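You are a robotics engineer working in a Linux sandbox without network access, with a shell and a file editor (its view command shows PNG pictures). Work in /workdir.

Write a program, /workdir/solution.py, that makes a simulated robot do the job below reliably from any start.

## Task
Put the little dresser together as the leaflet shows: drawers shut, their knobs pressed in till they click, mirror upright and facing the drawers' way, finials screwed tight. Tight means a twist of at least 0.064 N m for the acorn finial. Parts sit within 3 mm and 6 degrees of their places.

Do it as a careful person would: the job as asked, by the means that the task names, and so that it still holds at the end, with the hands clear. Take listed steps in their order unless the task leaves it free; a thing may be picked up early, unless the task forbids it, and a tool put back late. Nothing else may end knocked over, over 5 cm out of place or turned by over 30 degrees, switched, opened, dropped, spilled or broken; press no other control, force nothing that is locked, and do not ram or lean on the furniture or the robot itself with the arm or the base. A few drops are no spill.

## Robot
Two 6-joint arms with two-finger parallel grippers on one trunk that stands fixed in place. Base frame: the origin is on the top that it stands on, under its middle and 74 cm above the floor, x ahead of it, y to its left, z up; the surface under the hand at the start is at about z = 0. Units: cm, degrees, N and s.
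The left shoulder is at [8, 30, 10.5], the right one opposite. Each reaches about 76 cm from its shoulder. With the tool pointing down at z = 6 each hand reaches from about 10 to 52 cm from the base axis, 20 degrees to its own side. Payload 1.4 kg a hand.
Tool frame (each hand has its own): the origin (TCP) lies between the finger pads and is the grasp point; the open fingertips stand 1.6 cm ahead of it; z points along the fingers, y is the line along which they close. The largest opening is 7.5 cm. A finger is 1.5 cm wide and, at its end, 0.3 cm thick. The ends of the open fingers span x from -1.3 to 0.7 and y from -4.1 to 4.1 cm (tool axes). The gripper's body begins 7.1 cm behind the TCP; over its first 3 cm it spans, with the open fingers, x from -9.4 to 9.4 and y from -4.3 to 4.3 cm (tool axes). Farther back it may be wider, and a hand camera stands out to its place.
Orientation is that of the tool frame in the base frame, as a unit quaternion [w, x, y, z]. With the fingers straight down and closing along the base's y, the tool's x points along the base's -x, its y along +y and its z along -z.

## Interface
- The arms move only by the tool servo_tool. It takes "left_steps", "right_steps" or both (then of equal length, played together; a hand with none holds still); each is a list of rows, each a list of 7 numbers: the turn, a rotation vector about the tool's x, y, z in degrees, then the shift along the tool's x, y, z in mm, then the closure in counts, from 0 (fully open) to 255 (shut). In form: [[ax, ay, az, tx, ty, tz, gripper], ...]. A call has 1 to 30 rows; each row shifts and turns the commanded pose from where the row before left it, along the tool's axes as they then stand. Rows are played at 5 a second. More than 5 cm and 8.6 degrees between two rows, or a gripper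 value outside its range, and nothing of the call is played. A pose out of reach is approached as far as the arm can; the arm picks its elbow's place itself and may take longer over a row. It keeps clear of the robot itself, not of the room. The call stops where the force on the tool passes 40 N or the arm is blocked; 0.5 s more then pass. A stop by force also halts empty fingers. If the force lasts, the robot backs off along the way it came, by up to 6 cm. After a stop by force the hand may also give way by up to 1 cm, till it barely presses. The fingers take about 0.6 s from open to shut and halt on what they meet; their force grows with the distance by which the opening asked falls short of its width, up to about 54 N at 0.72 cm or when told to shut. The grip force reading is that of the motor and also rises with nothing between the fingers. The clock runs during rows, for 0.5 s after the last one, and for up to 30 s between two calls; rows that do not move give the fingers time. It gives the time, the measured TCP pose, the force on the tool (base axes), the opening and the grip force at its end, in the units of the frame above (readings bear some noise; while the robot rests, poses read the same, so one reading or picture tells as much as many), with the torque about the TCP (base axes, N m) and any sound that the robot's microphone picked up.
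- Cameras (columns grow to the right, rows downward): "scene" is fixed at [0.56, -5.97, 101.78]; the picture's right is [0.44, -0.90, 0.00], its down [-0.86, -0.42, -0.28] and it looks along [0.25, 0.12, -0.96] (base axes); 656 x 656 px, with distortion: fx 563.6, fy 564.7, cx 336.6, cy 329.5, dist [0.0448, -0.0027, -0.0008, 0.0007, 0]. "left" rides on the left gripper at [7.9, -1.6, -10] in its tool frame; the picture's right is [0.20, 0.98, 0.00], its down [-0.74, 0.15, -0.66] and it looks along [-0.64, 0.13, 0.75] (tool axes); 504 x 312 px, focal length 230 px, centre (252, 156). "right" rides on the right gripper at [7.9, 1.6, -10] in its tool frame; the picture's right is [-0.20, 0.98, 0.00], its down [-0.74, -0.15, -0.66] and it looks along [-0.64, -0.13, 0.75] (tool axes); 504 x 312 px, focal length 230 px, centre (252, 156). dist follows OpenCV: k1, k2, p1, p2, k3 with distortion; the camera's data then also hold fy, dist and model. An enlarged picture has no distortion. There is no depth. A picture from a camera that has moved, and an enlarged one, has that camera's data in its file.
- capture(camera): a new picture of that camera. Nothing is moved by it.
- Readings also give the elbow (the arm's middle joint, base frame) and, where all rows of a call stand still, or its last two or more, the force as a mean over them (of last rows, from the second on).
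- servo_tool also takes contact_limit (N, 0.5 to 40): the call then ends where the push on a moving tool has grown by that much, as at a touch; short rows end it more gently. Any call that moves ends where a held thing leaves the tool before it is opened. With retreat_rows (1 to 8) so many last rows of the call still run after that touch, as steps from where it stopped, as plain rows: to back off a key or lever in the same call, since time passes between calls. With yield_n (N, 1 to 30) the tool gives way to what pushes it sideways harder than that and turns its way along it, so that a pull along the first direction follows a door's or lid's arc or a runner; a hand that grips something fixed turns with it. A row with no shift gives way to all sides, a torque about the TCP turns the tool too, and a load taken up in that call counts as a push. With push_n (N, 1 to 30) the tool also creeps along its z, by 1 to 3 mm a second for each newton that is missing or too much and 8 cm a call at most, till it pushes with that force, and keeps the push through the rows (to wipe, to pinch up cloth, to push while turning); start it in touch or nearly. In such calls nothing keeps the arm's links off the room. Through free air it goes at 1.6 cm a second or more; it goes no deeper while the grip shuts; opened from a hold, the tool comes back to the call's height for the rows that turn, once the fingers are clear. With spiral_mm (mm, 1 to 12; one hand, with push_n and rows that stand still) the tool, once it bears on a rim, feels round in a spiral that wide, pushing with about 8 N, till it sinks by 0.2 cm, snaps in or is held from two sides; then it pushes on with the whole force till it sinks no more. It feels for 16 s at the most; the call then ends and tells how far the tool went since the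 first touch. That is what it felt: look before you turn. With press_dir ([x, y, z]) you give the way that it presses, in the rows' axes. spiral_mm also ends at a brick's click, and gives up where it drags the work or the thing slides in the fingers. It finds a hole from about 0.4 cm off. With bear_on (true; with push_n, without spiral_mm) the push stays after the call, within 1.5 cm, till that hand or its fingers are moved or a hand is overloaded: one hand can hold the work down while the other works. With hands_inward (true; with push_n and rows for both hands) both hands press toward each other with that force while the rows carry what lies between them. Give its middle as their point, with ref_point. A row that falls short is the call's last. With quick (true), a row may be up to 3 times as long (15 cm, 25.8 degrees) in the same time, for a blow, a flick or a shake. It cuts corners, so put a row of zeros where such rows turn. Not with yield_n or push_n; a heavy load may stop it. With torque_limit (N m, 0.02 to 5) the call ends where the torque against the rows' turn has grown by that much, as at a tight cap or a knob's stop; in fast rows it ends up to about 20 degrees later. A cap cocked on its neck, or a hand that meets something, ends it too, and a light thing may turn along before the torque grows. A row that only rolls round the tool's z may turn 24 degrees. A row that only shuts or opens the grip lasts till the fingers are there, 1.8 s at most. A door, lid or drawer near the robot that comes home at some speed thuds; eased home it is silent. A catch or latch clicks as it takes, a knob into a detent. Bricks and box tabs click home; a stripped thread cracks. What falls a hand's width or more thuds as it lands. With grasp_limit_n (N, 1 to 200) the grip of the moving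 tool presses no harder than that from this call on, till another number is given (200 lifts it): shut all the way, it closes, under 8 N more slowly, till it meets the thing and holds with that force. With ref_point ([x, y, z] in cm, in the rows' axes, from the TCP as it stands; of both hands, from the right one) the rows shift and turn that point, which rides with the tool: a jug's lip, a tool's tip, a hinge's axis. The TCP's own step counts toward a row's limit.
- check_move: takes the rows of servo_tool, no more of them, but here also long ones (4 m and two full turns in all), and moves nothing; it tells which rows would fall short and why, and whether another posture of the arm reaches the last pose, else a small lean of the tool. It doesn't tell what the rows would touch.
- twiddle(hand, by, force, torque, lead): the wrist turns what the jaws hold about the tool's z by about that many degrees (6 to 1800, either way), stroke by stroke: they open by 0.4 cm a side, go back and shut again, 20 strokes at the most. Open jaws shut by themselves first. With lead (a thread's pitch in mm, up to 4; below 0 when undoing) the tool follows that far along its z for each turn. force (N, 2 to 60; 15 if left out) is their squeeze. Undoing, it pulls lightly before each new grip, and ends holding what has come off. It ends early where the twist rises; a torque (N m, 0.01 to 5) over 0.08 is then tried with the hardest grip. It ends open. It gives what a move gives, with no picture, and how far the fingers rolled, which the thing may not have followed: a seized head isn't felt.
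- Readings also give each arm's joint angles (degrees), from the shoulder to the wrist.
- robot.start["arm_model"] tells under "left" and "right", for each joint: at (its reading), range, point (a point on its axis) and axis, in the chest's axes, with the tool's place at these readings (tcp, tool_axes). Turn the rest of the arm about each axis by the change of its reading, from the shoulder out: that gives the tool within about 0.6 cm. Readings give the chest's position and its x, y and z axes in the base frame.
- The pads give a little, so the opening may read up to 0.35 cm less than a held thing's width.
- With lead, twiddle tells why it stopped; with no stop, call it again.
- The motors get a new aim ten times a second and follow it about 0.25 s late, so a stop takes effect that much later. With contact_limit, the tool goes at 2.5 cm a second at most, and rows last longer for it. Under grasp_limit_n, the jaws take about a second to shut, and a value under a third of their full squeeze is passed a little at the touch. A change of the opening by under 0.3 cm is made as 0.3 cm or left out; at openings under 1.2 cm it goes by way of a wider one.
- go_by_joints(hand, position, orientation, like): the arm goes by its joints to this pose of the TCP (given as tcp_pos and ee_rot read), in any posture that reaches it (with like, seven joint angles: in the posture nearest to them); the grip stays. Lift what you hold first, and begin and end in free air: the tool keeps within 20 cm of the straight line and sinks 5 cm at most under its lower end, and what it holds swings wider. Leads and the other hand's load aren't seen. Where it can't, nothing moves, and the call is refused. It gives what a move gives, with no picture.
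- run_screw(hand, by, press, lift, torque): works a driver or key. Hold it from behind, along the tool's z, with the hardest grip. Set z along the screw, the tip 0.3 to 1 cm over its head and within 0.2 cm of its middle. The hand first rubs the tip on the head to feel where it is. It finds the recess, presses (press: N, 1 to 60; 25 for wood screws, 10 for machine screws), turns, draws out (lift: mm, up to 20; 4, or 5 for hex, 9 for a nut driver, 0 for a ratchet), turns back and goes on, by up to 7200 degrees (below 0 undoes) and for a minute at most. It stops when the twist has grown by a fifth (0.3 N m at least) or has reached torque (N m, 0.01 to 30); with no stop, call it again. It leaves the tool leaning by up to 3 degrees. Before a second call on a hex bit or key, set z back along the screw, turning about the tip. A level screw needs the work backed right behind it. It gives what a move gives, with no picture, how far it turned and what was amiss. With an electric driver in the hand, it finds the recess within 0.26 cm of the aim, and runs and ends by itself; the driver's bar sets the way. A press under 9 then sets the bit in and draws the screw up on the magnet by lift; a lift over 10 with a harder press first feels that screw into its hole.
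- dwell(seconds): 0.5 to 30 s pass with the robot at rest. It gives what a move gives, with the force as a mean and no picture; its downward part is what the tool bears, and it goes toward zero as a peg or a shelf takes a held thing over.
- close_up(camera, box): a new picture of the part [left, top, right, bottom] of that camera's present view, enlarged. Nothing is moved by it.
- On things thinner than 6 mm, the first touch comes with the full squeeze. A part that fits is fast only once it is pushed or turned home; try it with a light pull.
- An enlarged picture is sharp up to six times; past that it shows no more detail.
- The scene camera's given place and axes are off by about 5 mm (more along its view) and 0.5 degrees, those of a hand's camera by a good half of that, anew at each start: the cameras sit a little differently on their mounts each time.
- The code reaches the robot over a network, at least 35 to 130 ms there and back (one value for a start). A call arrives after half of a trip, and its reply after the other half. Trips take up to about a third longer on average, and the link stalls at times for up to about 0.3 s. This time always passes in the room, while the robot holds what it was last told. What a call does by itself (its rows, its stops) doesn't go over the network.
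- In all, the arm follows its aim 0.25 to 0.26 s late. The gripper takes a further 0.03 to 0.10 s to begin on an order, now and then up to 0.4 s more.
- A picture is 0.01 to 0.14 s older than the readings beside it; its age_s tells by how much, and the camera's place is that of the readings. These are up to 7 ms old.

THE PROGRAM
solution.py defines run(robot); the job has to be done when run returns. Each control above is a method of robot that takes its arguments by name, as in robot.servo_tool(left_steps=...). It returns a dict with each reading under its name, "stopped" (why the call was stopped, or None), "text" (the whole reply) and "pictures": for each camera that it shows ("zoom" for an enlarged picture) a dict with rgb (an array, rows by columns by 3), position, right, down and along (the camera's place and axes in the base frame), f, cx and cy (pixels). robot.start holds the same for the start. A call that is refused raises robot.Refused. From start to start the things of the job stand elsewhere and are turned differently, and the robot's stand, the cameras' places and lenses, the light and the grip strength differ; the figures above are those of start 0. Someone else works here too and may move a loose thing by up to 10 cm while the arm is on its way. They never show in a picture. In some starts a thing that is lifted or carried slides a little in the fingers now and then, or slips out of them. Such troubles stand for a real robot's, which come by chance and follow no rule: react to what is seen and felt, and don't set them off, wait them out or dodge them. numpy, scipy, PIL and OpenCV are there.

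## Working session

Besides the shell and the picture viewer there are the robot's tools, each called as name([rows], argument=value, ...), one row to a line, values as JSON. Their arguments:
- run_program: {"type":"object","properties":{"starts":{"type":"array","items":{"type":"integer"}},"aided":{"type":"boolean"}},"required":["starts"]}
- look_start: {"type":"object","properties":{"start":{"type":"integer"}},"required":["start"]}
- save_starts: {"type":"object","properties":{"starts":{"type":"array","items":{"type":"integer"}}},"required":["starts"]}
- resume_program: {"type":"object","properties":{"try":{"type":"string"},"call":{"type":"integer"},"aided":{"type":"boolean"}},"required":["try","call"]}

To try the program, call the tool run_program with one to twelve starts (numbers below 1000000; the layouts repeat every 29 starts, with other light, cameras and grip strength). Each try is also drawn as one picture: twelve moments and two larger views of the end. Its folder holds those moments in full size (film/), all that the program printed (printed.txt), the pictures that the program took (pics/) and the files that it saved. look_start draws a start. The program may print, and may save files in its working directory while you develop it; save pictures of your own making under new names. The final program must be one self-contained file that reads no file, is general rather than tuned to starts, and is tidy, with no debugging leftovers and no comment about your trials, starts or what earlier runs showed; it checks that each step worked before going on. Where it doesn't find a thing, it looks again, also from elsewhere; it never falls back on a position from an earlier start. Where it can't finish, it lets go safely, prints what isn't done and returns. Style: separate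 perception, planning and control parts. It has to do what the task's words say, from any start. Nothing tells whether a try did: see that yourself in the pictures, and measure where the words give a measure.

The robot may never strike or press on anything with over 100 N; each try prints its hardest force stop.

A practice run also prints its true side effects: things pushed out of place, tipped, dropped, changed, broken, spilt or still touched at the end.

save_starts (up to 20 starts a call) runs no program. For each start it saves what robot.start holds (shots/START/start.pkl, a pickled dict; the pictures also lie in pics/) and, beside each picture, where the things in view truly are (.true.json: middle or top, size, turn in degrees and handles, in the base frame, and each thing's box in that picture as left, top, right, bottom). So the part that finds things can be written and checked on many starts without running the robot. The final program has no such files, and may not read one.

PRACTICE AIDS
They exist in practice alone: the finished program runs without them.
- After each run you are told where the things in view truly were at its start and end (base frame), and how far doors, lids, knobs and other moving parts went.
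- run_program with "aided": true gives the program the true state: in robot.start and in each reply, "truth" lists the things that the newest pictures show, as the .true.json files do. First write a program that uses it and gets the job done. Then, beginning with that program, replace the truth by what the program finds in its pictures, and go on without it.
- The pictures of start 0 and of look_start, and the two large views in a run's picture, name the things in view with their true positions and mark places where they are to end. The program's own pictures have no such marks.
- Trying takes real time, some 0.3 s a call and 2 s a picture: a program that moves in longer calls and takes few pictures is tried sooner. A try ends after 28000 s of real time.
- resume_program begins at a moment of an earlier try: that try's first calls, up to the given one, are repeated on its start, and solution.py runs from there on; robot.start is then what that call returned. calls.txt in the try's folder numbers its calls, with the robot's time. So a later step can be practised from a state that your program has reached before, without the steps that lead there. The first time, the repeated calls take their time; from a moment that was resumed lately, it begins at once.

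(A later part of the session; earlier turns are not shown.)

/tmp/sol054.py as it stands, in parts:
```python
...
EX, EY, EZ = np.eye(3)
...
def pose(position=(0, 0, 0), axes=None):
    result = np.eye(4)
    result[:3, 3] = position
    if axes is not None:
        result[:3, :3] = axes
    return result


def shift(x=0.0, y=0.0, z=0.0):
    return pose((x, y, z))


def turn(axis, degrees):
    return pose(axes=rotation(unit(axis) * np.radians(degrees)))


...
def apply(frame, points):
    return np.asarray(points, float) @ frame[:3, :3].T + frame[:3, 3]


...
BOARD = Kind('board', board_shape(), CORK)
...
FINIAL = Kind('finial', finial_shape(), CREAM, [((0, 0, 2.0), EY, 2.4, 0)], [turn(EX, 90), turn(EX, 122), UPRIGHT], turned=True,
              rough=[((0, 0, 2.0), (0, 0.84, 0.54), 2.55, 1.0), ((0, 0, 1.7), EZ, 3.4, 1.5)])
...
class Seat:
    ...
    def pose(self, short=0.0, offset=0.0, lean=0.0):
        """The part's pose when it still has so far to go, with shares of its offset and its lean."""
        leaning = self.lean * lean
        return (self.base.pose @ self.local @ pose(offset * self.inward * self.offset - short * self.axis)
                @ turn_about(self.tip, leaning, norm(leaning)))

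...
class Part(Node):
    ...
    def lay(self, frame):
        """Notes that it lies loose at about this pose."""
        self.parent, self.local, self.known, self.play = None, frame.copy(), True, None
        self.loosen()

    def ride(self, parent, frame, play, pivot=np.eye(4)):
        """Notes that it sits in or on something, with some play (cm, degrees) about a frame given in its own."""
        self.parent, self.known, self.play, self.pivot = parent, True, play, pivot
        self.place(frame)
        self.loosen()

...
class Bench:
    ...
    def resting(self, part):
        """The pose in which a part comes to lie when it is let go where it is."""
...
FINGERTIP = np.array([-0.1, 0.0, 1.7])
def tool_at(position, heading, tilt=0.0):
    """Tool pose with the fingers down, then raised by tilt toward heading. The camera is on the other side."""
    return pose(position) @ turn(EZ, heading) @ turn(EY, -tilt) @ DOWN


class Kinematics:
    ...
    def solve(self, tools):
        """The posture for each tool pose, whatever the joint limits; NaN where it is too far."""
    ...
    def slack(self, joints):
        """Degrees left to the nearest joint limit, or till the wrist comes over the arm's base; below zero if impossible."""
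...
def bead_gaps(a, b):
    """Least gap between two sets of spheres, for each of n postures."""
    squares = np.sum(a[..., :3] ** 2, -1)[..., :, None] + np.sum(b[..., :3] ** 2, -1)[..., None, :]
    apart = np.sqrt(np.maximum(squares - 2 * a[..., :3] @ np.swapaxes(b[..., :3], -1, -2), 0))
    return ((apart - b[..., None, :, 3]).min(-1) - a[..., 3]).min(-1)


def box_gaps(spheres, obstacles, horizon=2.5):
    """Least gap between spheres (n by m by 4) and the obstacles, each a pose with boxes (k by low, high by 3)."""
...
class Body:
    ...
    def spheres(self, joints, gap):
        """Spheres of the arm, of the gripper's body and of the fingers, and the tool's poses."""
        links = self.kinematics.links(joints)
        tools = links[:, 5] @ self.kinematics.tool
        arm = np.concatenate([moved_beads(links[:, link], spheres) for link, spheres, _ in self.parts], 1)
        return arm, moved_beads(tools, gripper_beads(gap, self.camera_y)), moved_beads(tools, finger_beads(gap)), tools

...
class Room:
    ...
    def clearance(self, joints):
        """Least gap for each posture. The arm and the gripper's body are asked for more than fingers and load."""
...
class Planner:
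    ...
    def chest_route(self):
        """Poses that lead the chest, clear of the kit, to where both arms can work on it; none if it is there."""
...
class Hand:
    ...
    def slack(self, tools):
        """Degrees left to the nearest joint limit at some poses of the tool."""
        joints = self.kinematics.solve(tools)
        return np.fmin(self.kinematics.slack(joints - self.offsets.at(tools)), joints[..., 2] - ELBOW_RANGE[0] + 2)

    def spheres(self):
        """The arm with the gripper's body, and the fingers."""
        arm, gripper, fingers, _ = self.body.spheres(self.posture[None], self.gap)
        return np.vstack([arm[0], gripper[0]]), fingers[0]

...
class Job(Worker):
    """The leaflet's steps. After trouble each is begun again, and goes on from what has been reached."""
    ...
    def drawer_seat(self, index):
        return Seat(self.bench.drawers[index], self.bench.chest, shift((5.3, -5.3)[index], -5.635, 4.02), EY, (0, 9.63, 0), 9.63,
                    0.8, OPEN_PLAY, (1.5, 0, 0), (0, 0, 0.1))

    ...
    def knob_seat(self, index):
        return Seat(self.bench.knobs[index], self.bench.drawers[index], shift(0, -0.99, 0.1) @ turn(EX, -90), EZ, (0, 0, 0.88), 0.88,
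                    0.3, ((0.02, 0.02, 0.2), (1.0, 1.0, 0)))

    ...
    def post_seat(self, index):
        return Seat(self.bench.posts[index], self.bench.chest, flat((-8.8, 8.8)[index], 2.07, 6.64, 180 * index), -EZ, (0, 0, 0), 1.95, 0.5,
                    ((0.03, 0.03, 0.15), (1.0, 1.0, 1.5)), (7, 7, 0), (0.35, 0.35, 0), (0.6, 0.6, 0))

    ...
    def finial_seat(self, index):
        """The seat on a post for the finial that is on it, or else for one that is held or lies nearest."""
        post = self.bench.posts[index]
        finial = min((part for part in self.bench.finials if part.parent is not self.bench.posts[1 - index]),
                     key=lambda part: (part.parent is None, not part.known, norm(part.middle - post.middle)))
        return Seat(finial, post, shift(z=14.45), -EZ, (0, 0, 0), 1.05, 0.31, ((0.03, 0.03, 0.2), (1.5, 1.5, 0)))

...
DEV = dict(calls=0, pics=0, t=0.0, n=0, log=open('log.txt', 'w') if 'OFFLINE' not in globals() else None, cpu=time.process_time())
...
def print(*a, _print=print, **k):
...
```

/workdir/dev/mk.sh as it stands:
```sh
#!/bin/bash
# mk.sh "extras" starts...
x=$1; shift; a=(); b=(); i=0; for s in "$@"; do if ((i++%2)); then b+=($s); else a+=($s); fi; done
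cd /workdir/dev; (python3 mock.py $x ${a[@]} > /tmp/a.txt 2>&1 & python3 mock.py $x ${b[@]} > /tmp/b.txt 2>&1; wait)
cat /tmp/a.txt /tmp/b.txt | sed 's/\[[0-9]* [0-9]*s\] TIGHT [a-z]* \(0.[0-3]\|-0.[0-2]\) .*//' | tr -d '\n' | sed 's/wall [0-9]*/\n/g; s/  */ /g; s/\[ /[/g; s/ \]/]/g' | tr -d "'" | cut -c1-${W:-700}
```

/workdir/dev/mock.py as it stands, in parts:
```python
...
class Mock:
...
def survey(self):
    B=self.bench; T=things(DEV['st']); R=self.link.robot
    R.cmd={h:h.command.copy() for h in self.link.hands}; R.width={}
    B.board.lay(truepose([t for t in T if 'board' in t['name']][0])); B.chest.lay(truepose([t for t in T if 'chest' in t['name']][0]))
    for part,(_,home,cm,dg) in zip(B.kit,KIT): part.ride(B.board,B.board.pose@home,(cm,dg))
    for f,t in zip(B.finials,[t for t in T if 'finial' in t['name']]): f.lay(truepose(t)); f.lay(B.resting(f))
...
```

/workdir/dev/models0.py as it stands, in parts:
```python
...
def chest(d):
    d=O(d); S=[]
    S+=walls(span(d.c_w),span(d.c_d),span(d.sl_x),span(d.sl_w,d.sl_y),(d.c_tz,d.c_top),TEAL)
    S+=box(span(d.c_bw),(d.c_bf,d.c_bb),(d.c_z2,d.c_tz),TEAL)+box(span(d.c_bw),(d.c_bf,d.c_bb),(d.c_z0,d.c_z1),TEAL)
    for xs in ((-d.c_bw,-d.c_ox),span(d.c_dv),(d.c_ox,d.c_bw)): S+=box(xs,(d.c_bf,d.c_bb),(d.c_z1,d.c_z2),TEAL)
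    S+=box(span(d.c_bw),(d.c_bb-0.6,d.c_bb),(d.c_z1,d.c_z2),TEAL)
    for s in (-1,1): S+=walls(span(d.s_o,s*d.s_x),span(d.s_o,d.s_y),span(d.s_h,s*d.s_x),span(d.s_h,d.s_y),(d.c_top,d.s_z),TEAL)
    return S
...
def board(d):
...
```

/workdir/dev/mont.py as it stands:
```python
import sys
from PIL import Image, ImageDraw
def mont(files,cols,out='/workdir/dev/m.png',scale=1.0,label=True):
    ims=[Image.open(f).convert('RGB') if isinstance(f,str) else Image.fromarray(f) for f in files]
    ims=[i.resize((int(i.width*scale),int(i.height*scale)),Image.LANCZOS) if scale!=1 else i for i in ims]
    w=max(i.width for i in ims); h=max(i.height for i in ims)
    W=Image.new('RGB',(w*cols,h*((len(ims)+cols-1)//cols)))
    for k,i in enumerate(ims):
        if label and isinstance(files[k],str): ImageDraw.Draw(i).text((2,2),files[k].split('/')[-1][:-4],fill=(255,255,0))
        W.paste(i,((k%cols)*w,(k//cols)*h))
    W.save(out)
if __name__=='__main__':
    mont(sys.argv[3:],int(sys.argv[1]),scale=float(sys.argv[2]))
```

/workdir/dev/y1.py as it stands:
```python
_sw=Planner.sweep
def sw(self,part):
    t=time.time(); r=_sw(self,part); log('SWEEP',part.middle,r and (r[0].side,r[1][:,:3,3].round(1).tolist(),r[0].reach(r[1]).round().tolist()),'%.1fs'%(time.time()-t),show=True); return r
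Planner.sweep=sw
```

```bash
cd /workdir; cat dev/lib.py; grep -n "finial" runs/046_start14/log.txt runs/048_start14/log.txt | grep -E "==|take|TROUBLE|orient" | cut -c1-220; cd dev; W=900 ./mk.sh "y1.py" 14 43
```

```text
import sys,pickle,json,time,os,glob
sys.path.insert(0,'/workdir/dev')
for _f in sorted(glob.glob('/workdir/src/*.py')): exec(compile(open(_f).read(),_f,'exec'))
OFFLINE=True
exec(compile(open('/workdir/dev/harness.py').read(),'/workdir/dev/harness.py','exec'))
from mont import mont
np.set_printoptions(precision=2,suppress=True,linewidth=200)
def campose(p):
    R=Rotation.from_matrix(np.c_[p['right'],p['down'],p['along']]).as_matrix(); return pose(p['position'],R)
def draw(view,nodes,scene,up=1,im=None):
    im=cv2.resize(view.rgb,None,fx=up,fy=up,interpolation=cv2.INTER_CUBIC) if im is None else im
    for n in nodes:
        o=Outline(view,n,scene,spacing=6/up,most=3000)
        if len(o.points)==0: continue
        for u in o.in_picture()[0]:
            x,y=np.round((u+0.5)*up-0.5).astype(int); im[y,x]=(255,255,0) if im[y,x].mean()<150 else (255,0,0)
    return im
MAKE={'little teal chest':'chest','little drawer':'drawer','scalloped rail':'rail','mirror post':'post','arched mirror':'mirror','brass drawer knob':'knob','acorn finial':'finial','dresser project board':'board'}
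def truepose(t):
    k=MAKE[t['name']]; c=np.array(t['centre'],float); F=flat(*c,t['yaw'])
    if k=='board': return F@shift(z=-1.4)
    if k=='chest': return F@shift(z=-4.3)
    if k=='drawer': return F@turn(EX,-1.8)@shift(y=-4.3)
    if k=='rail': return F@shift(z=-1.75)
    if k=='post': return F@shift(-0.5,0,-7.75)
    if k=='mirror': return F@shift(z=-7.2)
    if k=='knob': return F@turn(EX,-90)@shift(z=0.7)
    if k=='finial': return F@turn(EX,t['tilt'])@shift(z=-1.7)
def things(start):
    out=[]
    for c in ('scene','left','right'):
        for t in json.load(open(f'/workdir/shots/{start}/pics/000_{c}.true.json'))['things']:
            if t['name'] in MAKE and not any(t['centre']==o['centre'] and t['name']==o['name'] for o in out): out.append(t)
    return out
def why(room,q):
    arm,gr,fi,tools=room.body.spheres(np.atleast_2d(q),room.gap)
    for nm,s in (('arm',arm[:,4:]),('gripper',gr),('fingers',fi)):
        g=[round(float(box_gaps(s,[o])[0]),1) for o in room.obstacles]; print(nm,g,'other',bead_gaps(s,room.others).round(1),'self',bead_gaps(s,arm[:,:10]).round(1))
from PIL import Image
def load_measure(run,call):
    run=run if '/' in run else '/workdir/runs/'+run
    job,views,subjects=loads(open(f'{run}/m{call:04d}.pkl','rb').read(),None,None); DEV['job']=job
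    for v in views:
        m=dict(v.meta); m['rgb']=np.array(Image.open(f"{run}/pics/{m['file']}.png" if m['file'].startswith('000') else f"{run}/p{m['file']}.png").convert('RGB')); size=v.size
        View.__init__(v,m,v.camera,v.screens); v.meta=m
    return job,views,subjects
runs/046_start14/log.txt:10:[4 18s]  orient finial 0.67 [30.5  -7.19  1.95] [-0.72  0.42 -0.55] was [-0.07  0.01  1.  ]
runs/046_start14/log.txt:14:[7 22s]  orient finial 0.77 [30.63 -7.17  1.8 ] [-0.97  0.24  0.04] was [ 0.14 -0.01  0.99]
runs/046_start14/log.txt:20:[10 22s]  orient finial 0.52 [30.19 -7.3   2.27] [-0.03  0.    1.  ] was [-0.8   0.41 -0.43]
runs/046_start14/log.txt:35:[24 69s]  orient finial 0.79 [26.25 -3.44  1.79] [-0.77  0.64  0.02] was [-0.76  0.65  0.01]
runs/046_start14/log.txt:37:[24 69s] take finial right z [-0.01  0.01 -1.  ] x [-0.76  0.65  0.01] depth 1.0 score 6.89
runs/046_start14/log.txt:90:[65 171s]  orient finial 0.89 [ 11.63 -28.93   1.25] [0.31 0.95 0.01] was [ 0.29  0.96 -0.05]
runs/046_start14/log.txt:92:[65 171s] TROUBLE chest: the finial has been moved < set_chest clear move take
runs/046_start14/log.txt:97:[76 193s]  orient finial 0.90 [26.26 -3.39  1.86] [-0.76  0.65  0.01] was [-0.75  0.66  0.01]
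runs/046_start14/log.txt:99:[76 193s] take finial right z [-0.01  0.01 -1.  ] x [-0.76  0.65  0.02] depth 1.0 score 6.95
runs/046_start14/log.txt:617:[658 1048s] == finial 1
runs/046_start14/log.txt:620:[662 1060s]  orient finial 0.86 [ 17.26 -27.55   1.86] [-0.7   0.71  0.04] was [-0.71  0.71  0.04]
runs/046_start14/log.txt:622:[662 1060s] take finial right z [-0.08 -0.28 -0.96] x [ 0.73 -0.67  0.13] depth 1.25 score 5.88
runs/046_start14/log.txt:683:[718 1164s] TROUBLE finial 1: the finial is not on its stud < put_finial screw_down
runs/046_start14/log.txt:698:[737 1192s] TROUBLE finial 1: the finial is not on its stud < put_finial screw_down
runs/046_start14/log.txt:711:[756 1221s] TROUBLE finial 1: the finial is not on its stud < put_finial screw_down
runs/046_start14/log.txt:724:[775 1249s] TROUBLE finial 1: the finial is not on its stud < put_finial screw_down
runs/046_start14/log.txt:738:[794 1277s] TROUBLE finial 1: the finial is not on its stud < put_finial screw_down
runs/048_start14/log.txt:10:[3 14s]  orient finial 0.64 [30.58 -7.17  1.84] [-0.97  0.24 -0.01] was [ 0.02 -0.    1.  ]
runs/048_start14/log.txt:24:[16 56s]  orient finial 0.86 [ 11.53 -28.96   1.24] [ 0.3   0.95 -0.01] was [ 0.29  0.96 -0.03]
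runs/048_start14/log.txt:30:[19 63s]  orient finial 0.77 [30.58 -7.11  1.87] [-0.96  0.27  0.04] was [-0.96  0.28  0.03]
runs/048_start14/log.txt:32:[19 63s] take finial right z [ 0.31 -0.09 -0.95] x [ 0.91 -0.28  0.32] depth 1.25 score 6.80
runs/048_start14/log.txt:636:[704 1084s] == finial 1
runs/048_start14/log.txt:639:[708 1095s]  orient finial 0.88 [ 17.42 -27.49   1.84] [ 0.71 -0.71  0.03] was [ 0.71 -0.71  0.04]
runs/048_start14/log.txt:641:[708 1095s] take finial right z [-0.23  0.23 -0.95] x [-0.67  0.67  0.32] depth 1.25 score 6.38
runs/048_start14/log.txt:933:[892 1551s] == finial 2
runs/048_start14/log.txt:936:[895 1556s]  orient finial 0.63 [ 11.66 -28.9    1.18] [0.28 0.96 0.02] was [ 0.32  0.95 -0.02]
runs/048_start14/log.txt:947:[906 1585s]  orient finial 0.86 [ 10.8  -23.91   1.23] [-0.66  0.75  0.02] was [-0.66  0.75  0.02]
runs/048_start14/log.txt:949:[906 1585s] take finial right z [-0.37 -0.1  -0.92] x [-0.89  0.31  0.33] depth 1.25 score 11.57
runs/048_start14/log.txt:959:[917 1596s] TROUBLE finial 2: a move was cut short: the arm would meet the robot's body < put_finial fetch pick_up move take approach settle glide follow play
runs/048_start14/log.txt:963:[926 1603s] TROUBLE finial 2: something holds the right arm back < put_finial fetch pick_up locate inspect watch travel follow
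runs/048_start14/log.txt:967:[936 1605s]  orient finial 0.83 [ 10.78 -23.91   1.24] [-0.66  0.75  0.03] was [-0.67  0.74  0.01]
runs/048_start14/log.txt:969:[936 1605s] take finial right z [-0.5   0.16 -0.85] x [-0.82  0.22  0.53] depth 1.25 score 11.50
runs/048_start14/log.txt:977:[945 1616s] TROUBLE finial 2: a move was cut short: the arm would meet the robot's body < put_finial fetch pick_up move take approach glide follow play
runs/048_start14/log.txt:982:[956 1622s]  orient finial 0.85 [ 10.8  -23.93   1.23] [-0.66  0.75  0.04] was [-0.66  0.75  0.07]
runs/048_start14/log.txt:984:[956 1622s] take finial right z [-0.51  0.17 -0.85] x [-0.82  0.22  0.53] depth 1.25 score 10.38
runs/048_start14/log.txt:992:[965 1631s] TROUBLE finial 2: a move was cut short: the arm would meet the robot's body < put_finial fetch pick_up move take approach glide follow play
runs/048_start14/log.txt:999:[978 1645s]  orient finial 0.83 [ 10.79 -23.94   1.28] [-0.66  0.75  0.  ] was [-0.67  0.74  0.03]
runs/048_start14/log.txt:1001:[978 1645s] take finial right z [-0.35 -0.12 -0.93] x [-0.9   0.31  0.31] depth 1.25 score 10.24
runs/048_start14/log.txt:1012:[990 1664s] TROUBLE finial 2: a move was cut short: the arm would meet the robot's body < put_finial fetch pick_up move take approach settle glide follow play
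runs/048_start14/log.txt:1018:[1002 1680s]  orient finial 0.87 [ 10.8  -23.91   1.27] [-0.65  0.76  0.02] was [-0.63  0.77  0.05]
runs/048_start14/log.txt:1020:[1002 1680s] take finial right z [-0.48  0.14 -0.86] x [-0.83  0.24  0.5 ] depth 1.25 score 9.10
runs/048_start14/log.txt:1036:[1019 1709s] TROUBLE finial 2: a move was cut short: the arm would meet the robot's body < put_finial fetch pick_up move lift glide follow play
runs/048_start14/log.txt:1054:[1045 1745s]  orient finial 0.89 [17.65  6.77  1.88] [-0.37 -0.93  0.  ] was [-0.38 -0.92 -0.05]
runs/048_start14/log.txt:1056:[1045 1745s] take finial left z [ 0.06  0.16 -0.98] x [0.36 0.92 0.17] depth 1.0 score 6.39
S14 [2 9s] MOVE finial right [[13.0, 1.0], [34.0, -11.0]][116 272s] MOVE knob left [[-32.0, -8.0], [-32.0, 1.0]][267 658s] MOVE finial right [[33.0, -12.0], [-1.0, -11.0]][291 717s] TIGHT left 0.4 [close_on, take, take][351 869s] SWEEP [11.7 -28.8 1.22] (right, [[12.8, -31.5, 2.1], [12.8, -25.5, 2.1]], [[-16.0, 9.0, 48.0, -18.0, -10.0, -48.0], [2.0, 8.0, 50.0, -18.0, 1.0, -62.0]]) 3.9s[358 895s] SWEEP [11.7 -24.6 1.22] (right, [[12.8, -27.5, 2.1], [12.8, -21.5, 2.1]], [[22.0, 4.0, 49.0, -16.0, 14.0, 73.0], [36.0, 9.0, 43.0, -18.0, 22.0, 61.0]]) 4.7s[367 930s] MOVE finial right [[26.0, -18.0], [1.0, -11.0]][473 1195s] end pics 175 cpu 58 
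S43 [2 9s] MOVE finial right [[13.0, 1.0], [34.0, -11.0]][116 269s] MOVE knob left [[-32.0, -8.0], [-32.0, 1.0]][267 656s] MOVE finial right [[33.0, -12.0], [-1.0, -11.0]][288 710s] TIGHT left 0.4 [approach, take, take][289 711s] TIGHT left 0.4 [settle, approach, take][291 714s] TIGHT left 0.4 [close_on, take, take][351 863s] SWEEP [11.7 -28.8 1.22] (right, [[12.8, -31.5, 2.1], [12.8, -25.5, 2.1]], [[-16.0, 9.0, 48.0, -18.0, -10.0, -48.0], [2.0, 8.0, 50.0, -18.0, 1.0, -62.0]]) 4.1s[358 888s] SWEEP [11.7 -24.6 1.22] (right, [[12.8, -27.5, 2.1], [12.8, -21.5, 2.1]], [[22.0, 4.0, 49.0, -16.0, 14.0, 73.0], [36.0, 9.0, 43.0, -18.0, 22.0, 61.0]]) 4.6s[367 924s] MOVE finial right [[26.0, -18.0], [1.0, -11.0]][473 1188s] end pics 175 cpu 58 
```

View /workdir/shots/43/pics/000_scene.png

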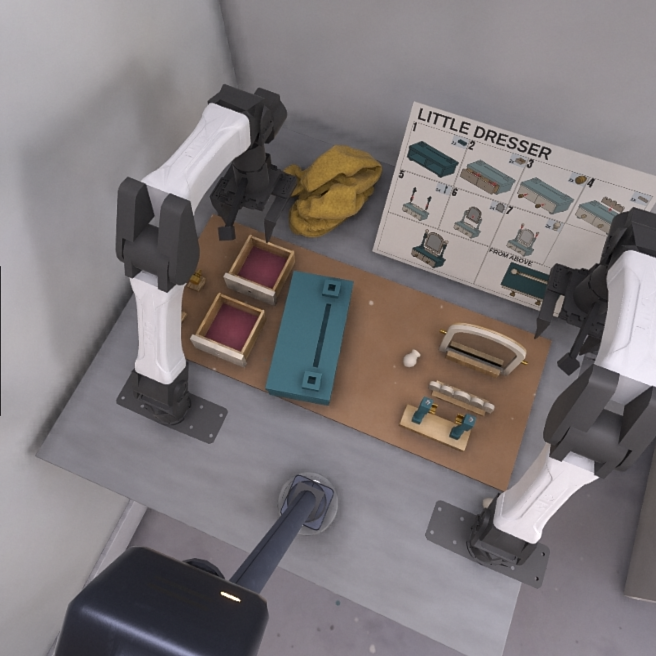

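```bash
cd /workdir; cat src/50_control.py
```

```text
# ======================================================================================================
# Control: moving soft arms exactly
# ======================================================================================================


class Trouble(Exception):
    """A step did not work."""


class Barred(Trouble):
    """There is no free way for an arm."""


class Blocked(Trouble):
    """The robot has cut a move short."""


class Guarded(Blocked):
    """The robot has cut a move short to keep clear of itself."""


class Offsets:
    """How far the true joint angles lie from their readings, in a state of posture, travel and push.

    A Gaussian process with shares for the joints' zeros, the arm's footing, bending, play and give under load."""

    ZEROS, BENDING, PLAY, GIVE = np.array([1.5, 1.5, 1.5, 1.5, 1.5, 2.0]), 0.33, 0.13, 0.07
    FOOTING = np.r_[0.5, 0.5, 0.5, np.radians([0.5, 0.5, 0.5])]

    def __init__(self, kinematics):
        self.kinematics, self.samples, self.rest = kinematics, [], np.zeros(6)

    def state(self, joints, travel, push):
        """Rows of joint values: the three given, then what each error of the footing amounts to."""
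        lever = pose(self.kinematics.points[0] - self.kinematics.forward(joints)[:3, 3])
        footing = np.linalg.lstsq(self.kinematics.jacobian(joints), twist_matrix(lever) * self.FOOTING, rcond=1e-3)[0]
        return np.vstack([joints, travel, push, footing.T])

    def _kernel(self, a, b):
        apart = a[:, None, :3] - b[None, :, :3]
        near = np.exp(-0.5 * np.sum((apart[:, :, 0] / (35, 30, 30, 35, 35, 70)) ** 2, 2))
        values = self.ZEROS ** 2 + self.BENDING ** 2 * near[..., None] + self.PLAY ** 2 * np.exp(-np.abs(apart[:, :, 1]) / 1.5)
        values += self.GIVE ** 2 * a[:, None, 2] * b[None, :, 2] * np.exp(-np.abs(apart[:, :, 2]) / 6)
        blocks = np.einsum('abi,ij->aibj', values, np.eye(6)) + np.einsum('aki,bkj->aibj', a[:, 3:], b[:, 3:])
        return blocks.reshape(6 * len(a), 6 * len(b))

    def predict(self, state):
        mean, prior = self.rest - self.GIVE * state[2], self._kernel(state[None], state[None])
        if not self.samples:
            return mean, prior
        cross = self._kernel(state[None], self.states)
        return mean + cross @ self.weights, prior - cross @ self.precision @ cross.T

    def at(self, tools):
        """The shares of the zeros and the footing, at true poses of the tool."""
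        if not self.samples:
            return np.zeros(np.shape(tools)[:-2] + (6,))
        weights, solve = self.weights.reshape(-1, 6), self.kinematics.solve
        error = self.FOOTING * np.einsum('bkj,bj->k', self.states[:, 3:], weights)
        undoing = turn_about(self.kinematics.points[0], error[3:], -np.degrees(norm(error[3:]))) @ pose(-error[:3])
        footing = np.nan_to_num(wrap(solve(tools) - solve(undoing @ tools)))
        return self.rest + self.ZEROS ** 2 * weights.sum(0) + np.clip(footing, -12, 12)

    def learn(self, state, before, after):
        """Keeps what a picture added, given the mean and covariance before and after it."""
        (mean, cov), (new_mean, new_cov) = before, after
        information = np.linalg.inv(new_cov) - np.linalg.inv(cov)
        pull = np.linalg.solve(new_cov, new_mean) - np.linalg.solve(cov, mean) + information @ (self.GIVE * state[2])
        fading = np.linalg.inv(np.eye(6) + information * 0.03 ** 2)
        information, pull = fading @ information, fading @ pull
        if self.samples and norm(self.samples[-1][0][:3] - state[:3]) < 0.3:
            _, earlier, earlier_pull = self.samples.pop()
            information, pull = information + earlier, pull + earlier_pull
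        self.samples.append((state, information, pull))
        if len(self.samples) > 30:
            postures = np.array([sample[0][0] for sample in self.samples])
            self.samples.pop(int(np.argmin([np.abs(postures[i + 1:] - postures[i]).max(1).min() for i in range(26)])))
        if self._weigh() > 50 and len(self.samples) <= 8:
            self.samples, self.rest = self.samples[-1:], np.zeros(6)
            self._weigh()
        self.rest = self.rest + new_mean - self.predict(state)[0]

    def _weigh(self):
        """Solves for the weights of the samples. Returns how badly the last one agrees with the others (chi square)."""
        self.states, information = np.array([s[0] for s in self.samples]), block_diag(*[s[1] for s in self.samples])
        gain = np.linalg.inv(np.eye(len(information)) + information @ self._kernel(self.states, self.states))
        self.weights, self.precision = gain @ np.concatenate([s[2] for s in self.samples]), gain @ information
        return self.weights[-6:] @ np.linalg.lstsq(self.precision[-6:, -6:], self.weights[-6:], rcond=1e-6)[0]


class Leads:
    """How far a command has to run ahead of each joint: its sag, and its friction in the way that it moves."""

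    def __init__(self):
        self.values = np.c_[np.zeros(6), (0.4, 0.75, 0.9, 1.0, 0.8, 0.85)]
        self.cov = np.tile(np.diag([0.5 ** 2, 0.2 ** 2]), (6, 1, 1))

    @property
    def friction(self):
        return self.values[:, 1]

    def lead(self, ways):
        return self.values[:, 0] + self.friction * ways

    def unsettle(self, degrees):
        self.cov[:, 0, 0] += degrees ** 2

    def learn(self, joint, way, lead):
        row = np.array([1.0, way])
        gain = self.cov[joint] @ row / (row @ self.cov[joint] @ row + 0.15 ** 2)
        self.values[joint] += gain * np.clip(lead - row @ self.values[joint], -1.5, 1.5)
        self.cov[joint] -= np.outer(gain, row @ self.cov[joint]) - np.diag([0.05 ** 2, 0.02 ** 2])


class Link:
    """The robot's calls. Every reply brings both hands up to date."""

    def __init__(self, robot):
        self.robot, self.sounds = robot, []
        self.left, self.right = self.hands = [Hand(self, side, robot.start) for side in ('left', 'right')]

    def call(self, name, **arguments):
        try:
            reply = getattr(self.robot, name)(**arguments)
        except self.robot.Refused as refusal:
            raise Trouble(f'{name} was refused: {refusal}') from refusal
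        for hand in self.hands:
            hand.read(reply)
        self.sounds += re.findall(r'\w+', str(reply.get('heard') or '').lower())
        return reply

    def heard(self, *words):
        return any(word in self.sounds for word in words)

    def picture(self, camera, box=None):
        if box is None:
            return self.call('capture', camera=camera)['pictures'][camera]
        return self.call('close_up', camera=camera, box=[float(side) for side in box])['pictures']['zoom']

    def play(self, commands, **options):
        """Plays lists of commanded postures, one for each hand that moves."""
        aims = {hand: hand.aims(postures) for hand, postures in commands.items()}
        count = max(len(poses) for poses in aims.values())
        for start in range(0, count - 1, 30):
            chunks = {hand: (poses + poses[-1:] * count)[start:min(start + 31, count)] for hand, poses in aims.items()}
            reply = self.call('servo_tool', **{hand.side + '_steps': hand.rows(poses) for hand, poses in chunks.items()}, **options)
            short = re.search(r'row (\d+): ([^;]*); short by ([\d.]+) cm and ([\d.]+) deg', str(reply.get('text', '')))
            for hand, poses in chunks.items():
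                hand.command = poses[-1]
                hand.locate()
                if reply.get('stopped'):
                    hand.aim_anew(hand.kinematics.forward(hand.joints))
                elif short and 'meet' in short[2]:
                    ends = poses[int(short[1]) - 1:int(short[1]) + 1]
                    missing = np.max(np.array(short.groups()[2:], float) / np.maximum(distance(*ends), 1e-3))
                    hand.aim_anew(blend(*ends, 1 - min(missing, 1)))
                elif short:
                    hand.aim_anew(hand.command if np.abs(hand.push).max() < 5 else hand.kinematics.forward(hand.joints))
            if reply.get('stopped'):
                raise Blocked(f'a move was stopped: {reply["stopped"]}')
            if short and ('meet' in short[2] or float(short[3]) > 1):
                raise Guarded(f'a move was cut short: {short[2]}')


class Hand:
    """One arm. Postures and poses that it is given are true ones; it allows for its offsets, sag and friction."""

    def __init__(self, link, side, start):
        self.link, self.side = link, side
        self.kinematics = Kinematics(start['arm_model'][side], np.array(start['chest position']))
        self.offsets, self.leads, self.travel, self.closure = Offsets(self.kinematics), Leads(), np.zeros(6), 0
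        self.joints = self.kinematics.from_readings(start[side + '_joint angles'])
        self.node, self.gap, self.load = Node(side + ' hand'), None, None
        self.command, self.bracing, self.bent = self.kinematics.forward(self.joints), None, np.zeros(6)
        self.read(start)
        self.camera = Node(side + ' camera', inverse(self.command) @ camera_pose(start['pictures'][side]), parent=self.node)
        self.camera.doubt(0.2, 0.3)
        self.body = Body(self.kinematics, self.camera.local[1, 3])

    @property
    def other(self):
        return self.link.right if self is self.link.left else self.link.left

    @property
    def pose(self):
        return self.node.pose

    @property
    def posture(self):
        return self.joints + self.offset

    def read(self, reply):
        if self.side + '_joint angles' not in reply:
            return
        joints = self.kinematics.from_readings(reply[self.side + '_joint angles'])
        gap = float(reply[self.side + '_finger_gap'])
        if gap != self.gap:
            self.gap, self.node.shape = gap, finger_shape(gap)
        self.travel = self.travel + np.abs(joints - self.joints)
        self.joints = joints
        self.locate()

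    @property
    def push(self):
        """By how much each joint's command leads beyond what friction explains."""
        lead = np.nan_to_num(self.kinematics.solve(self.command) - self.joints - self.leads.lead(0))
        return lead - np.clip(lead, -self.leads.friction, self.leads.friction)

    @property
    def held_back(self):
        """Whether the tool trails its command by more than it does in free air."""
        lag = self.kinematics.jacobian(self.posture) @ self.push
        return np.abs(self.push).max() > 3.5 and (norm(lag[:3]) > 2.0 or norm(lag[3:]) > np.radians(3.5))

    @property
    def state(self):
        return self.offsets.state(self.joints, self.travel, self.push)

    def locate(self, doubt=1.0):
        """Sets its node to where the readings and the offsets put it, with so many times the usual doubt."""
        self.offset, cov = self.offsets.predict(self.state)
        self.node.local, self.offset_cov = self.kinematics.forward(self.posture), doubt ** 2 * cov
        jacobian = self._tool_jacobian()
        self.node.cov = jacobian @ self.offset_cov @ jacobian.T

    def start_afresh(self, cm):
        """Forgets its offsets, and takes the tool's place, though not its attitude, to be as read within some cm."""
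        self.offsets = Offsets(self.kinematics)
        self.locate()
        self.learn(np.linalg.inv(np.linalg.inv(self.node.cov) + np.diag([cm ** -2] * 3 + [0] * 3)))

    def _tool_jacobian(self):
        axes = self.pose[:3, :3].T
        return block_diag(axes, axes) @ self.kinematics.jacobian(self.posture)

    def learn(self, cov):
        """Takes in the pose that a fit has given the hand's node."""
        back = np.linalg.inv(self._tool_jacobian())
        step = wrap(self.kinematics.solve(self.pose) - self.posture)
        if not np.abs(step).max() < 15:
            step = back @ difference(self.kinematics.forward(self.posture), self.pose)
        self.offsets.learn(self.state, (self.offset, self.offset_cov), (self.offset + step, back @ cov @ back.T))
        self.locate()

    def reach(self, tool):
        """The posture for a pose of the tool, or the nearest that the joints allow; likewise for a list of poses."""
        tools = np.reshape(tool, (-1, 4, 4))
        return self.kinematics.nearest(tools, self.offsets.at(tools)).reshape(np.shape(tool)[:-2] + (6,))

    def slack(self, tools):
        """Degrees left to the nearest joint limit at some poses of the tool."""
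        joints = self.kinematics.solve(tools)
        return np.fmin(self.kinematics.slack(joints - self.offsets.at(tools)), joints[..., 2] - ELBOW_RANGE[0] + 2)

    def spheres(self):
        """The arm with the gripper's body, and the fingers."""
        arm, gripper, fingers, _ = self.body.spheres(self.posture[None], self.gap)
        return np.vstack([arm[0], gripper[0]]), fingers[0]

    def as_read(self):
        """The spheres that the robot guards: where it takes the arm to be, and where that is commanded."""
        postures = np.array([self.joints] + [self.kinematics.solve(self.command)] * bool(self.push.any()))
        return self.body.guarded(postures, self.gap).reshape(-1, 4)

    def bulk(self):
        """Spheres that fill all of it, with its load."""
        arm, fingers = self.spheres()
        load = moved_beads(self.load.pose[None], self.load.kind.beads)[0, ::3] if self.load else np.zeros((0, 4))
        return np.vstack([arm, fingers[::2], load])

    def aims(self, postures):
        """Commanded poses, from the present one through some postures, at most a row apart."""
        aims, stops = [self.command], self.kinematics.stops
        for goal in self.kinematics.forward(np.clip(np.atleast_2d(postures), stops[:, 0] + 0.3, stops[:, 1] - 0.3)):
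            cm, degrees = distance(aims[-1], goal)
            aims += [blend(aims[-1], goal, share) for share in np.linspace(0, 1, int(max(cm / 4.8, degrees / 8.4)) + 2)[1:]]
        return aims

    def rows(self, aims):
        steps = [difference(a, b) for a, b in zip(aims, aims[1:])]
        return [np.r_[np.degrees(step[3:]), 10 * step[:3]].tolist() + [self.closure] for step in steps]

    def aim_anew(self, command):
        """Gives the command as a whole pose, for the robot has changed it on the way."""
        self.command = command
        self.locate()
        self.leads.unsettle(1.0)
        orientation = np.roll(Rotation.from_matrix(command[:3, :3]).as_quat(), 1)
        with contextlib.suppress(Trouble):
            self.link.call('go_by_joints', hand=self.side, position=command[:3, 3].tolist(), orientation=orientation.tolist())

    def bending(self, force, point):
        """The lead of each joint that makes the tool press with a force at a point (base frame)."""
        return self.kinematics.bending(self.posture, force, apply(inverse(self.pose), point))[0]

    def commands(self, postures):
        """Commands that make the joints pass through true postures, and the way that each joint moves."""
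        shares = np.linspace(0, 1, len(postures))[:, None]
        moved = np.abs(np.diff(np.vstack([self.posture, postures]), axis=0)).sum(0)
        offsets = self.offsets.at(self.kinematics.forward(postures)) + self.offset - self.offsets.at(self.pose)
        final = self.offsets.predict(self.offsets.state(postures[-1] - offsets[-1], self.travel + moved, self.push))[0]
        aims = postures - offsets - shares * (final - offsets[-1])
        padded = np.vstack([self.joints, aims, aims[-1]])
        ways = np.clip((padded[2:] - padded[:-2]) / 0.02, -1, 1) * (moved > 0.1)
        ways[-1] = ways[max(len(ways) - 2, 0)]
        staying = np.clip(self.kinematics.solve(self.command), *(self.joints + self.leads.lead(way) for way in (-0.6, 0.6)))
        return np.where(moved > 0.1, aims + self.leads.lead(ways), staying), ways

    def follow(self, way, pace=1.0, free=True):
        """Goes along a list of postures. A move through free air also teaches the leads."""
        postures = paced(self.kinematics, np.vstack([self.posture, way]), pace)
        commands, ways = self.commands(postures)
        start, wanted, self.bent = self.joints, postures[-1] - self.posture, np.zeros(6)
        self.link.play({self: np.vstack([commands, commands[-1]])})
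        if free and self.held_back:
            self.aim_anew(self.kinematics.forward(self.joints + self.leads.lead(0)))
            raise Blocked(f'something holds the {self.side} arm back')
        if free:
            self.leads.unsettle(min(0.4, 0.1 + 0.01 * norm(self.joints - start)))
            steady = np.all(ways[-4:] * ways[-1] > 0.5, 0) & (np.abs(wanted) > 0.1)
            for joint in np.flatnonzero(steady):
                self.leads.learn(joint, np.sign(ways[-1, joint]), commands[-1, joint] - self.joints[joint])

    def line(self, *tools):
        """Postures along straight lines through tool poses."""
        line = [self.pose]
        for tool in tools:
            cm, degrees = distance(line[-1], tool)
            line += [blend(line[-1], tool, share) for share in np.linspace(0, 1, int(max(cm, degrees / 4)) + 2)[1:]]
        way = self.reach(line[1:])
        if not np.isfinite(way).all() or distance(self.kinematics.forward(way[-1]), tools[-1])[0] > 1.5:
            raise Trouble('a pose is out of reach')
        return way

    def glide(self, *tools, pace=0.25, free=True):
        self.follow(self.line(*tools), pace, free)

    def settle(self, tool, point=None, tolerance=0.08, tries=4):
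        """Glides to a pose, and again while a point that rides with the tool (base frame, as it will lie) is off."""
        local = np.zeros(3) if point is None else apply(inverse(tool), point)
        for _ in range(tries):
            if norm(apply(self.pose, local) - apply(tool, local)) < tolerance and distance(self.pose, tool)[1] < 1.2:
                break
            self.glide(tool)

    def pressing(self, tool, force, point, sway=0.0, rows=8):
        """Commands that go to a pose while the push at a point grows to a force. Sway circles it sideways."""
        shares = np.linspace(0, 1, rows + 1)[1:]
        across = unit(np.cross(force, (0.8, 0.1, 0.6)))
        angles, radii = np.arange(rows) * np.radians(55), sway * np.minimum(np.minimum(3 * shares, 6 * (1 - shares)), 1)
        circle = radii[:, None] * (np.outer(np.cos(angles), across) + np.outer(np.sin(angles), np.cross(unit(force), across)))
        tools = [pose(aside) @ blend(self.pose, tool, min(2 * share, 1)) for aside, share in zip(circle, shares)]
        before, self.bent = self.bent, self.bending(force, point)
        return self.commands(self.reach(tools))[0] + before + np.outer(shares, self.bent - before)

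    def press(self, *arguments, **options):
        commands = self.pressing(*arguments, **options)
        self.link.play({self: np.vstack([commands, commands[-1]])})

    def easing(self):
        """Commands that take the push off every joint."""
        now, slack, self.bent = self.kinematics.solve(self.command), self.joints + self.leads.lead(0), np.zeros(6)
        return np.linspace(now, slack, int(np.abs(slack - now).max() / 2.5) + 3)[1:]

    def relax(self):
        self.link.play({self: self.easing()})

    def set_gap(self, gap, force=None):
        """Opens or shuts the fingers, pressing no harder than force."""
        self.closure = int(np.clip(round((1 - (gap + 0.04) / OPEN) * 255), 0, 255)) if gap > 0 else 255
        options = {} if force is None else {'grasp_limit_n': force}
        self.link.play({self: [self.kinematics.solve(self.command)] * 2}, **options)
```

```bash
cd /workdir/dev; cat > w0.py <<'E'
from mock import *
def setup(st):
    DEV.update(st=st,calls=0,pics=0,t=0); job=Job(Mock(st)); DEV['job']=job; job.survey(); B=job.bench; P=job.planner
    r=P.chest_route()
    if r: B.chest.lay(r[-1])
    for s in [lambda:job.drawer_seat(0),lambda:job.drawer_seat(1),lambda:job.knob_seat(0),lambda:job.knob_seat(1),job.rail_seat,lambda:job.post_seat(0),lambda:job.post_seat(1),job.mirror_seat,lambda:job.finial_seat(0)]:
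        s=s(); s.part.ride(s.base,s.pose(),s.play)
    f=[f for f in B.finials if f.parent is None][0]
    return job,B,P,f
def put(B,f,x,y,yaw):
    f.lay(shift(x,y,0)@turn(EZ,yaw)@FINIAL.attitudes[0]); f.lay(B.resting(f))
E
cat > w1.py <<'E'
from w0 import *
job,B,P,part=setup(43); self=P
print(job.link.right.kinematics.points[:2], apply(B.board.pose,[(x,y,0) for x in (-36,36) for y in (-16,16)]), BOARD.boxes[0])
put(B,part,11.0,-26.9,30)
turns = np.array([tool_at((0, 0, 0), heading, tilt) @ turn(EZ, roll) @ pose(-FINGERTIP)
                  for heading in range(0, 360, 20) for tilt in range(0, 41, 10) for roll in range(0, 360, 30)])
for hand, yaw in itertools.product(self.hands, range(0, 360, 15)):
    way=turn(EZ, yaw)[:3, 0]
    track = np.c_[part.middle + np.outer(np.arange(1, 6), way), np.full(5, 0.9)]
    places = [part.middle + along * way - 0.45 * EZ for along in (-2.8, -0.8, 1.2, 3.2)]
    tools = np.array([pose(place) @ turns for place in places + [places[0] + 2 * EZ, places[2] + 2 * EZ]])
    tools, room = tools[:, hand.slack(tools).min(0) > 4], self.room(hand, 0.0, without=[part], alone=True)
    g=None
    if tools.size:
        gaps = np.array([room.clearance(joints) for joints in hand.kinematics.solve(tools)]); g=gaps[:,gaps.min(0).argmax()], (gaps.min(0)>0.15).sum()
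    print(hand.side,yaw,tools.shape[1],box_gaps(track[None], room.obstacles)[0].round(2),bead_gaps(track, job.link.right.spheres()[0][:2]).round(2),g)
E
python3 w1.py
```

```text
[[  6.   -30.     6.42]
 [  8.   -30.    10.51]] [[ 14.   41.5   0. ]
 [ 46.   41.5   0. ]
 [ 14.  -30.5   0. ]
 [ 46.  -30.5   0. ]] [[-36.  -15.    0. ]
 [ 36.   15.    0.6]]
left 0 89 -0.28 2.06 (array([-1.3 , -1.36, -1.36, -0.74, -0.91,  0.64]), np.int64(0))
left 15 84 -0.28 2.15 (array([-1.34, -1.36, -1.36, -0.74, -1.27,  0.64]), np.int64(0))
left 30 74 -0.28 2.19 (array([-1.36, -1.36, -1.36, -0.83, -1.48,  0.64]), np.int64(0))
left 45 70 -0.13 2.17 (array([-1.3 , -1.36, -1.36, -0.85, -1.42,  0.64]), np.int64(0))
left 60 68 0.32 2.09 (array([-0.92, -1.36, -1.36, -1.33, -1.03,  0.64]), np.int64(0))
left 75 66 0.32 1.96 (array([-1.31, -0.43,  0.44,  0.44, -1.07,  0.25]), np.int64(0))
left 90 65 0.32 1.78 (array([-0.58, -0.45,  0.7 ,  0.7 , -0.74,  0.26]), np.int64(0))
left 105 65 -0.15 1.56 (array([-0.83, -0.3 ,  0.06, -1.08, -1.05,  0.03]), np.int64(0))
left 120 65 -0.18 1.32 (array([-0.22, -1.36, -1.36, -1.36, -0.49, -0.76]), np.int64(0))
left 135 67 -0.18 1.06 (array([-0.46, -0.6 , -0.38, -0.07, -0.67, -0.34]), np.int64(0))
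left 150 75 -0.18 0.53 (array([-0.18, -0.4 , -0.69, -0.9 , -0.05, -0.65]), np.int64(0))
left 165 81 -0.18 -0.35 (array([ 0.46,  0.34, -0.39, -0.61,  1.09, -0.54]), np.int64(0))
left 180 86 -0.18 -1.47 (array([ 0.51, -1.33, -1.02, -1.32,  1.37, -1.19]), np.int64(0))
left 195 87 -0.18 -2.62 (array([ 0.56, -1.25, -1.27, -2.1 ,  1.75, -1.45]), np.int64(0))
left 210 82 -0.18 -3.3 (array([-1.36, -1.36, -0.45, -1.81,  0.64, -0.03]), np.int64(0))
left 225 71 -0.18 -2.86 (array([-1.08, -1.36, -1.36, -1.64,  0.7 , -1.5 ]), np.int64(0))
left 240 71 -0.18 -1.77 (array([ 0.4 ,  0.44, -0.37, -1.31,  0.28, -0.49]), np.int64(0))
left 255 68 -0.15 -0.59 (array([-1.36, -1.36, -1.31, -0.46,  0.64,  0.11]), np.int64(0))
left 270 66 0.32 0.34 (array([ 0.7 ,  0.7 , -0.14, -0.62,  1.04, -0.64]), np.int64(0))
left 285 67 0.32 0.97 (array([-0.77, -0.23, -0.4 , -0.86, -0.77, -0.67]), np.int64(0))
left 300 68 0.32 1.26 (array([-0.17, -1.  , -1.06, -0.36, -0.17, -1.06]), np.int64(0))
left 315 71 -0.13 1.5 (array([-0.17, -0.73, -0.42, -1.07, -0.28, -0.62]), np.int64(0))
left 330 79 -0.28 1.73 (array([-0.85, -0.63, -0.34,  0.14, -0.56, -0.54]), np.int64(0))
left 345 85 -0.28 1.92 (array([-0.63, -0.26,  0.7 ,  0.3 , -0.79,  0.54]), np.int64(0))
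right 0 506 -0.28 2.06 (array([-0.42, -0.5 , -0.5 ,  0.15, -0.18,  1.36]), np.int64(0))
right 15 491 -0.28 2.15 (array([-0.36, -0.15,  0.7 ,  0.35, -0.53,  2.2 ]), np.int64(0))
right 30 483 -0.28 2.19 (array([-0.48, -0.48,  0.41,  0.13, -0.6 ,  2.2 ]), np.int64(0))
right 45 497 -0.13 2.17 (array([-0.46, -0.1 ,  0.41,  0.33, -0.57,  2.2 ]), np.int64(0))
right 60 504 0.32 2.09 (array([-0.19, -0.19, -0.19, -0.19, -0.06, -0.13]), np.int64(0))
right 75 503 0.32 1.96 (array([-0.01,  0.14,  0.7 ,  0.7 , -0.17,  2.2 ]), np.int64(0))
right 90 514 0.32 1.78 (array([-0.1 ,  0.55,  0.54,  0.41, -0.32,  0.48]), np.int64(0))
right 105 510 -0.15 1.56 (array([0.7 , 0.7 , 0.7 , 0.15, 0.88, 1.71]), np.int64(1))
right 120 515 -0.18 1.32 (array([-0.32,  0.57, -0.53, -0.5 ,  0.59, -0.53]), np.int64(0))
right 135 519 -0.18 1.06 (array([-0.35, -0.36, -0.06, -0.14, -0.39, -0.1 ]), np.int64(0))
right 150 516 -0.18 0.53 (array([-0.39, -0.34, -0.6 , -0.31, -0.39, -0.6 ]), np.int64(0))
right 165 529 -0.18 -0.35 (array([ 0.68,  0.7 , -0.84, -0.36,  2.2 , -0.95]), np.int64(0))
right 180 521 -0.18 -1.47 (array([-0.79, -0.79, -0.79, -0.98, -0.24, -0.5 ]), np.int64(0))
right 195 511 -0.18 -2.62 (array([-0.19, -0.19, -0.33, -1.05,  1.81, -1.07]), np.int64(0))
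right 210 508 -0.18 -3.3 (array([-0.19, -0.19, -0.19, -0.97,  0.83, -0.8 ]), np.int64(0))
right 225 512 -0.18 -2.86 (array([-0.19, -0.19, -0.19, -0.71, -0.75, -0.51]), np.int64(0))
right 240 522 -0.18 -1.77 (array([ 0.41,  0.41, -0.5 , -0.38,  2.2 , -0.72]), np.int64(0))
right 255 528 -0.15 -0.59 (array([ 0.7 ,  0.7 , -0.34, -0.35,  2.2 , -0.73]), np.int64(0))
right 270 523 0.32 0.34 (array([ 0.41,  0.55,  0.55, -0.23,  1.71,  0.45]), np.int64(0))
right 285 515 0.32 0.97 (array([0.46, 0.7 , 0.7 , 0.7 , 0.46, 1.17]), np.int64(1))
right 300 512 0.32 1.26 (array([-0.55, -0.63, -0.61, -0.27, -0.5 , -0.56]), np.int64(0))
right 315 518 -0.13 1.5 (array([-0.11, -0.41,  0.57,  0.37, -0.51,  2.03]), np.int64(0))
right 330 516 -0.28 1.73 (array([-0.12, -0.42, -0.05, -0.35, -0.12, -0.05]), np.int64(0))
right 345 513 -0.28 1.92 (array([-0.09,  0.32,  0.7 ,  0.48, -0.25,  2.2 ]), np.int64(0))
```

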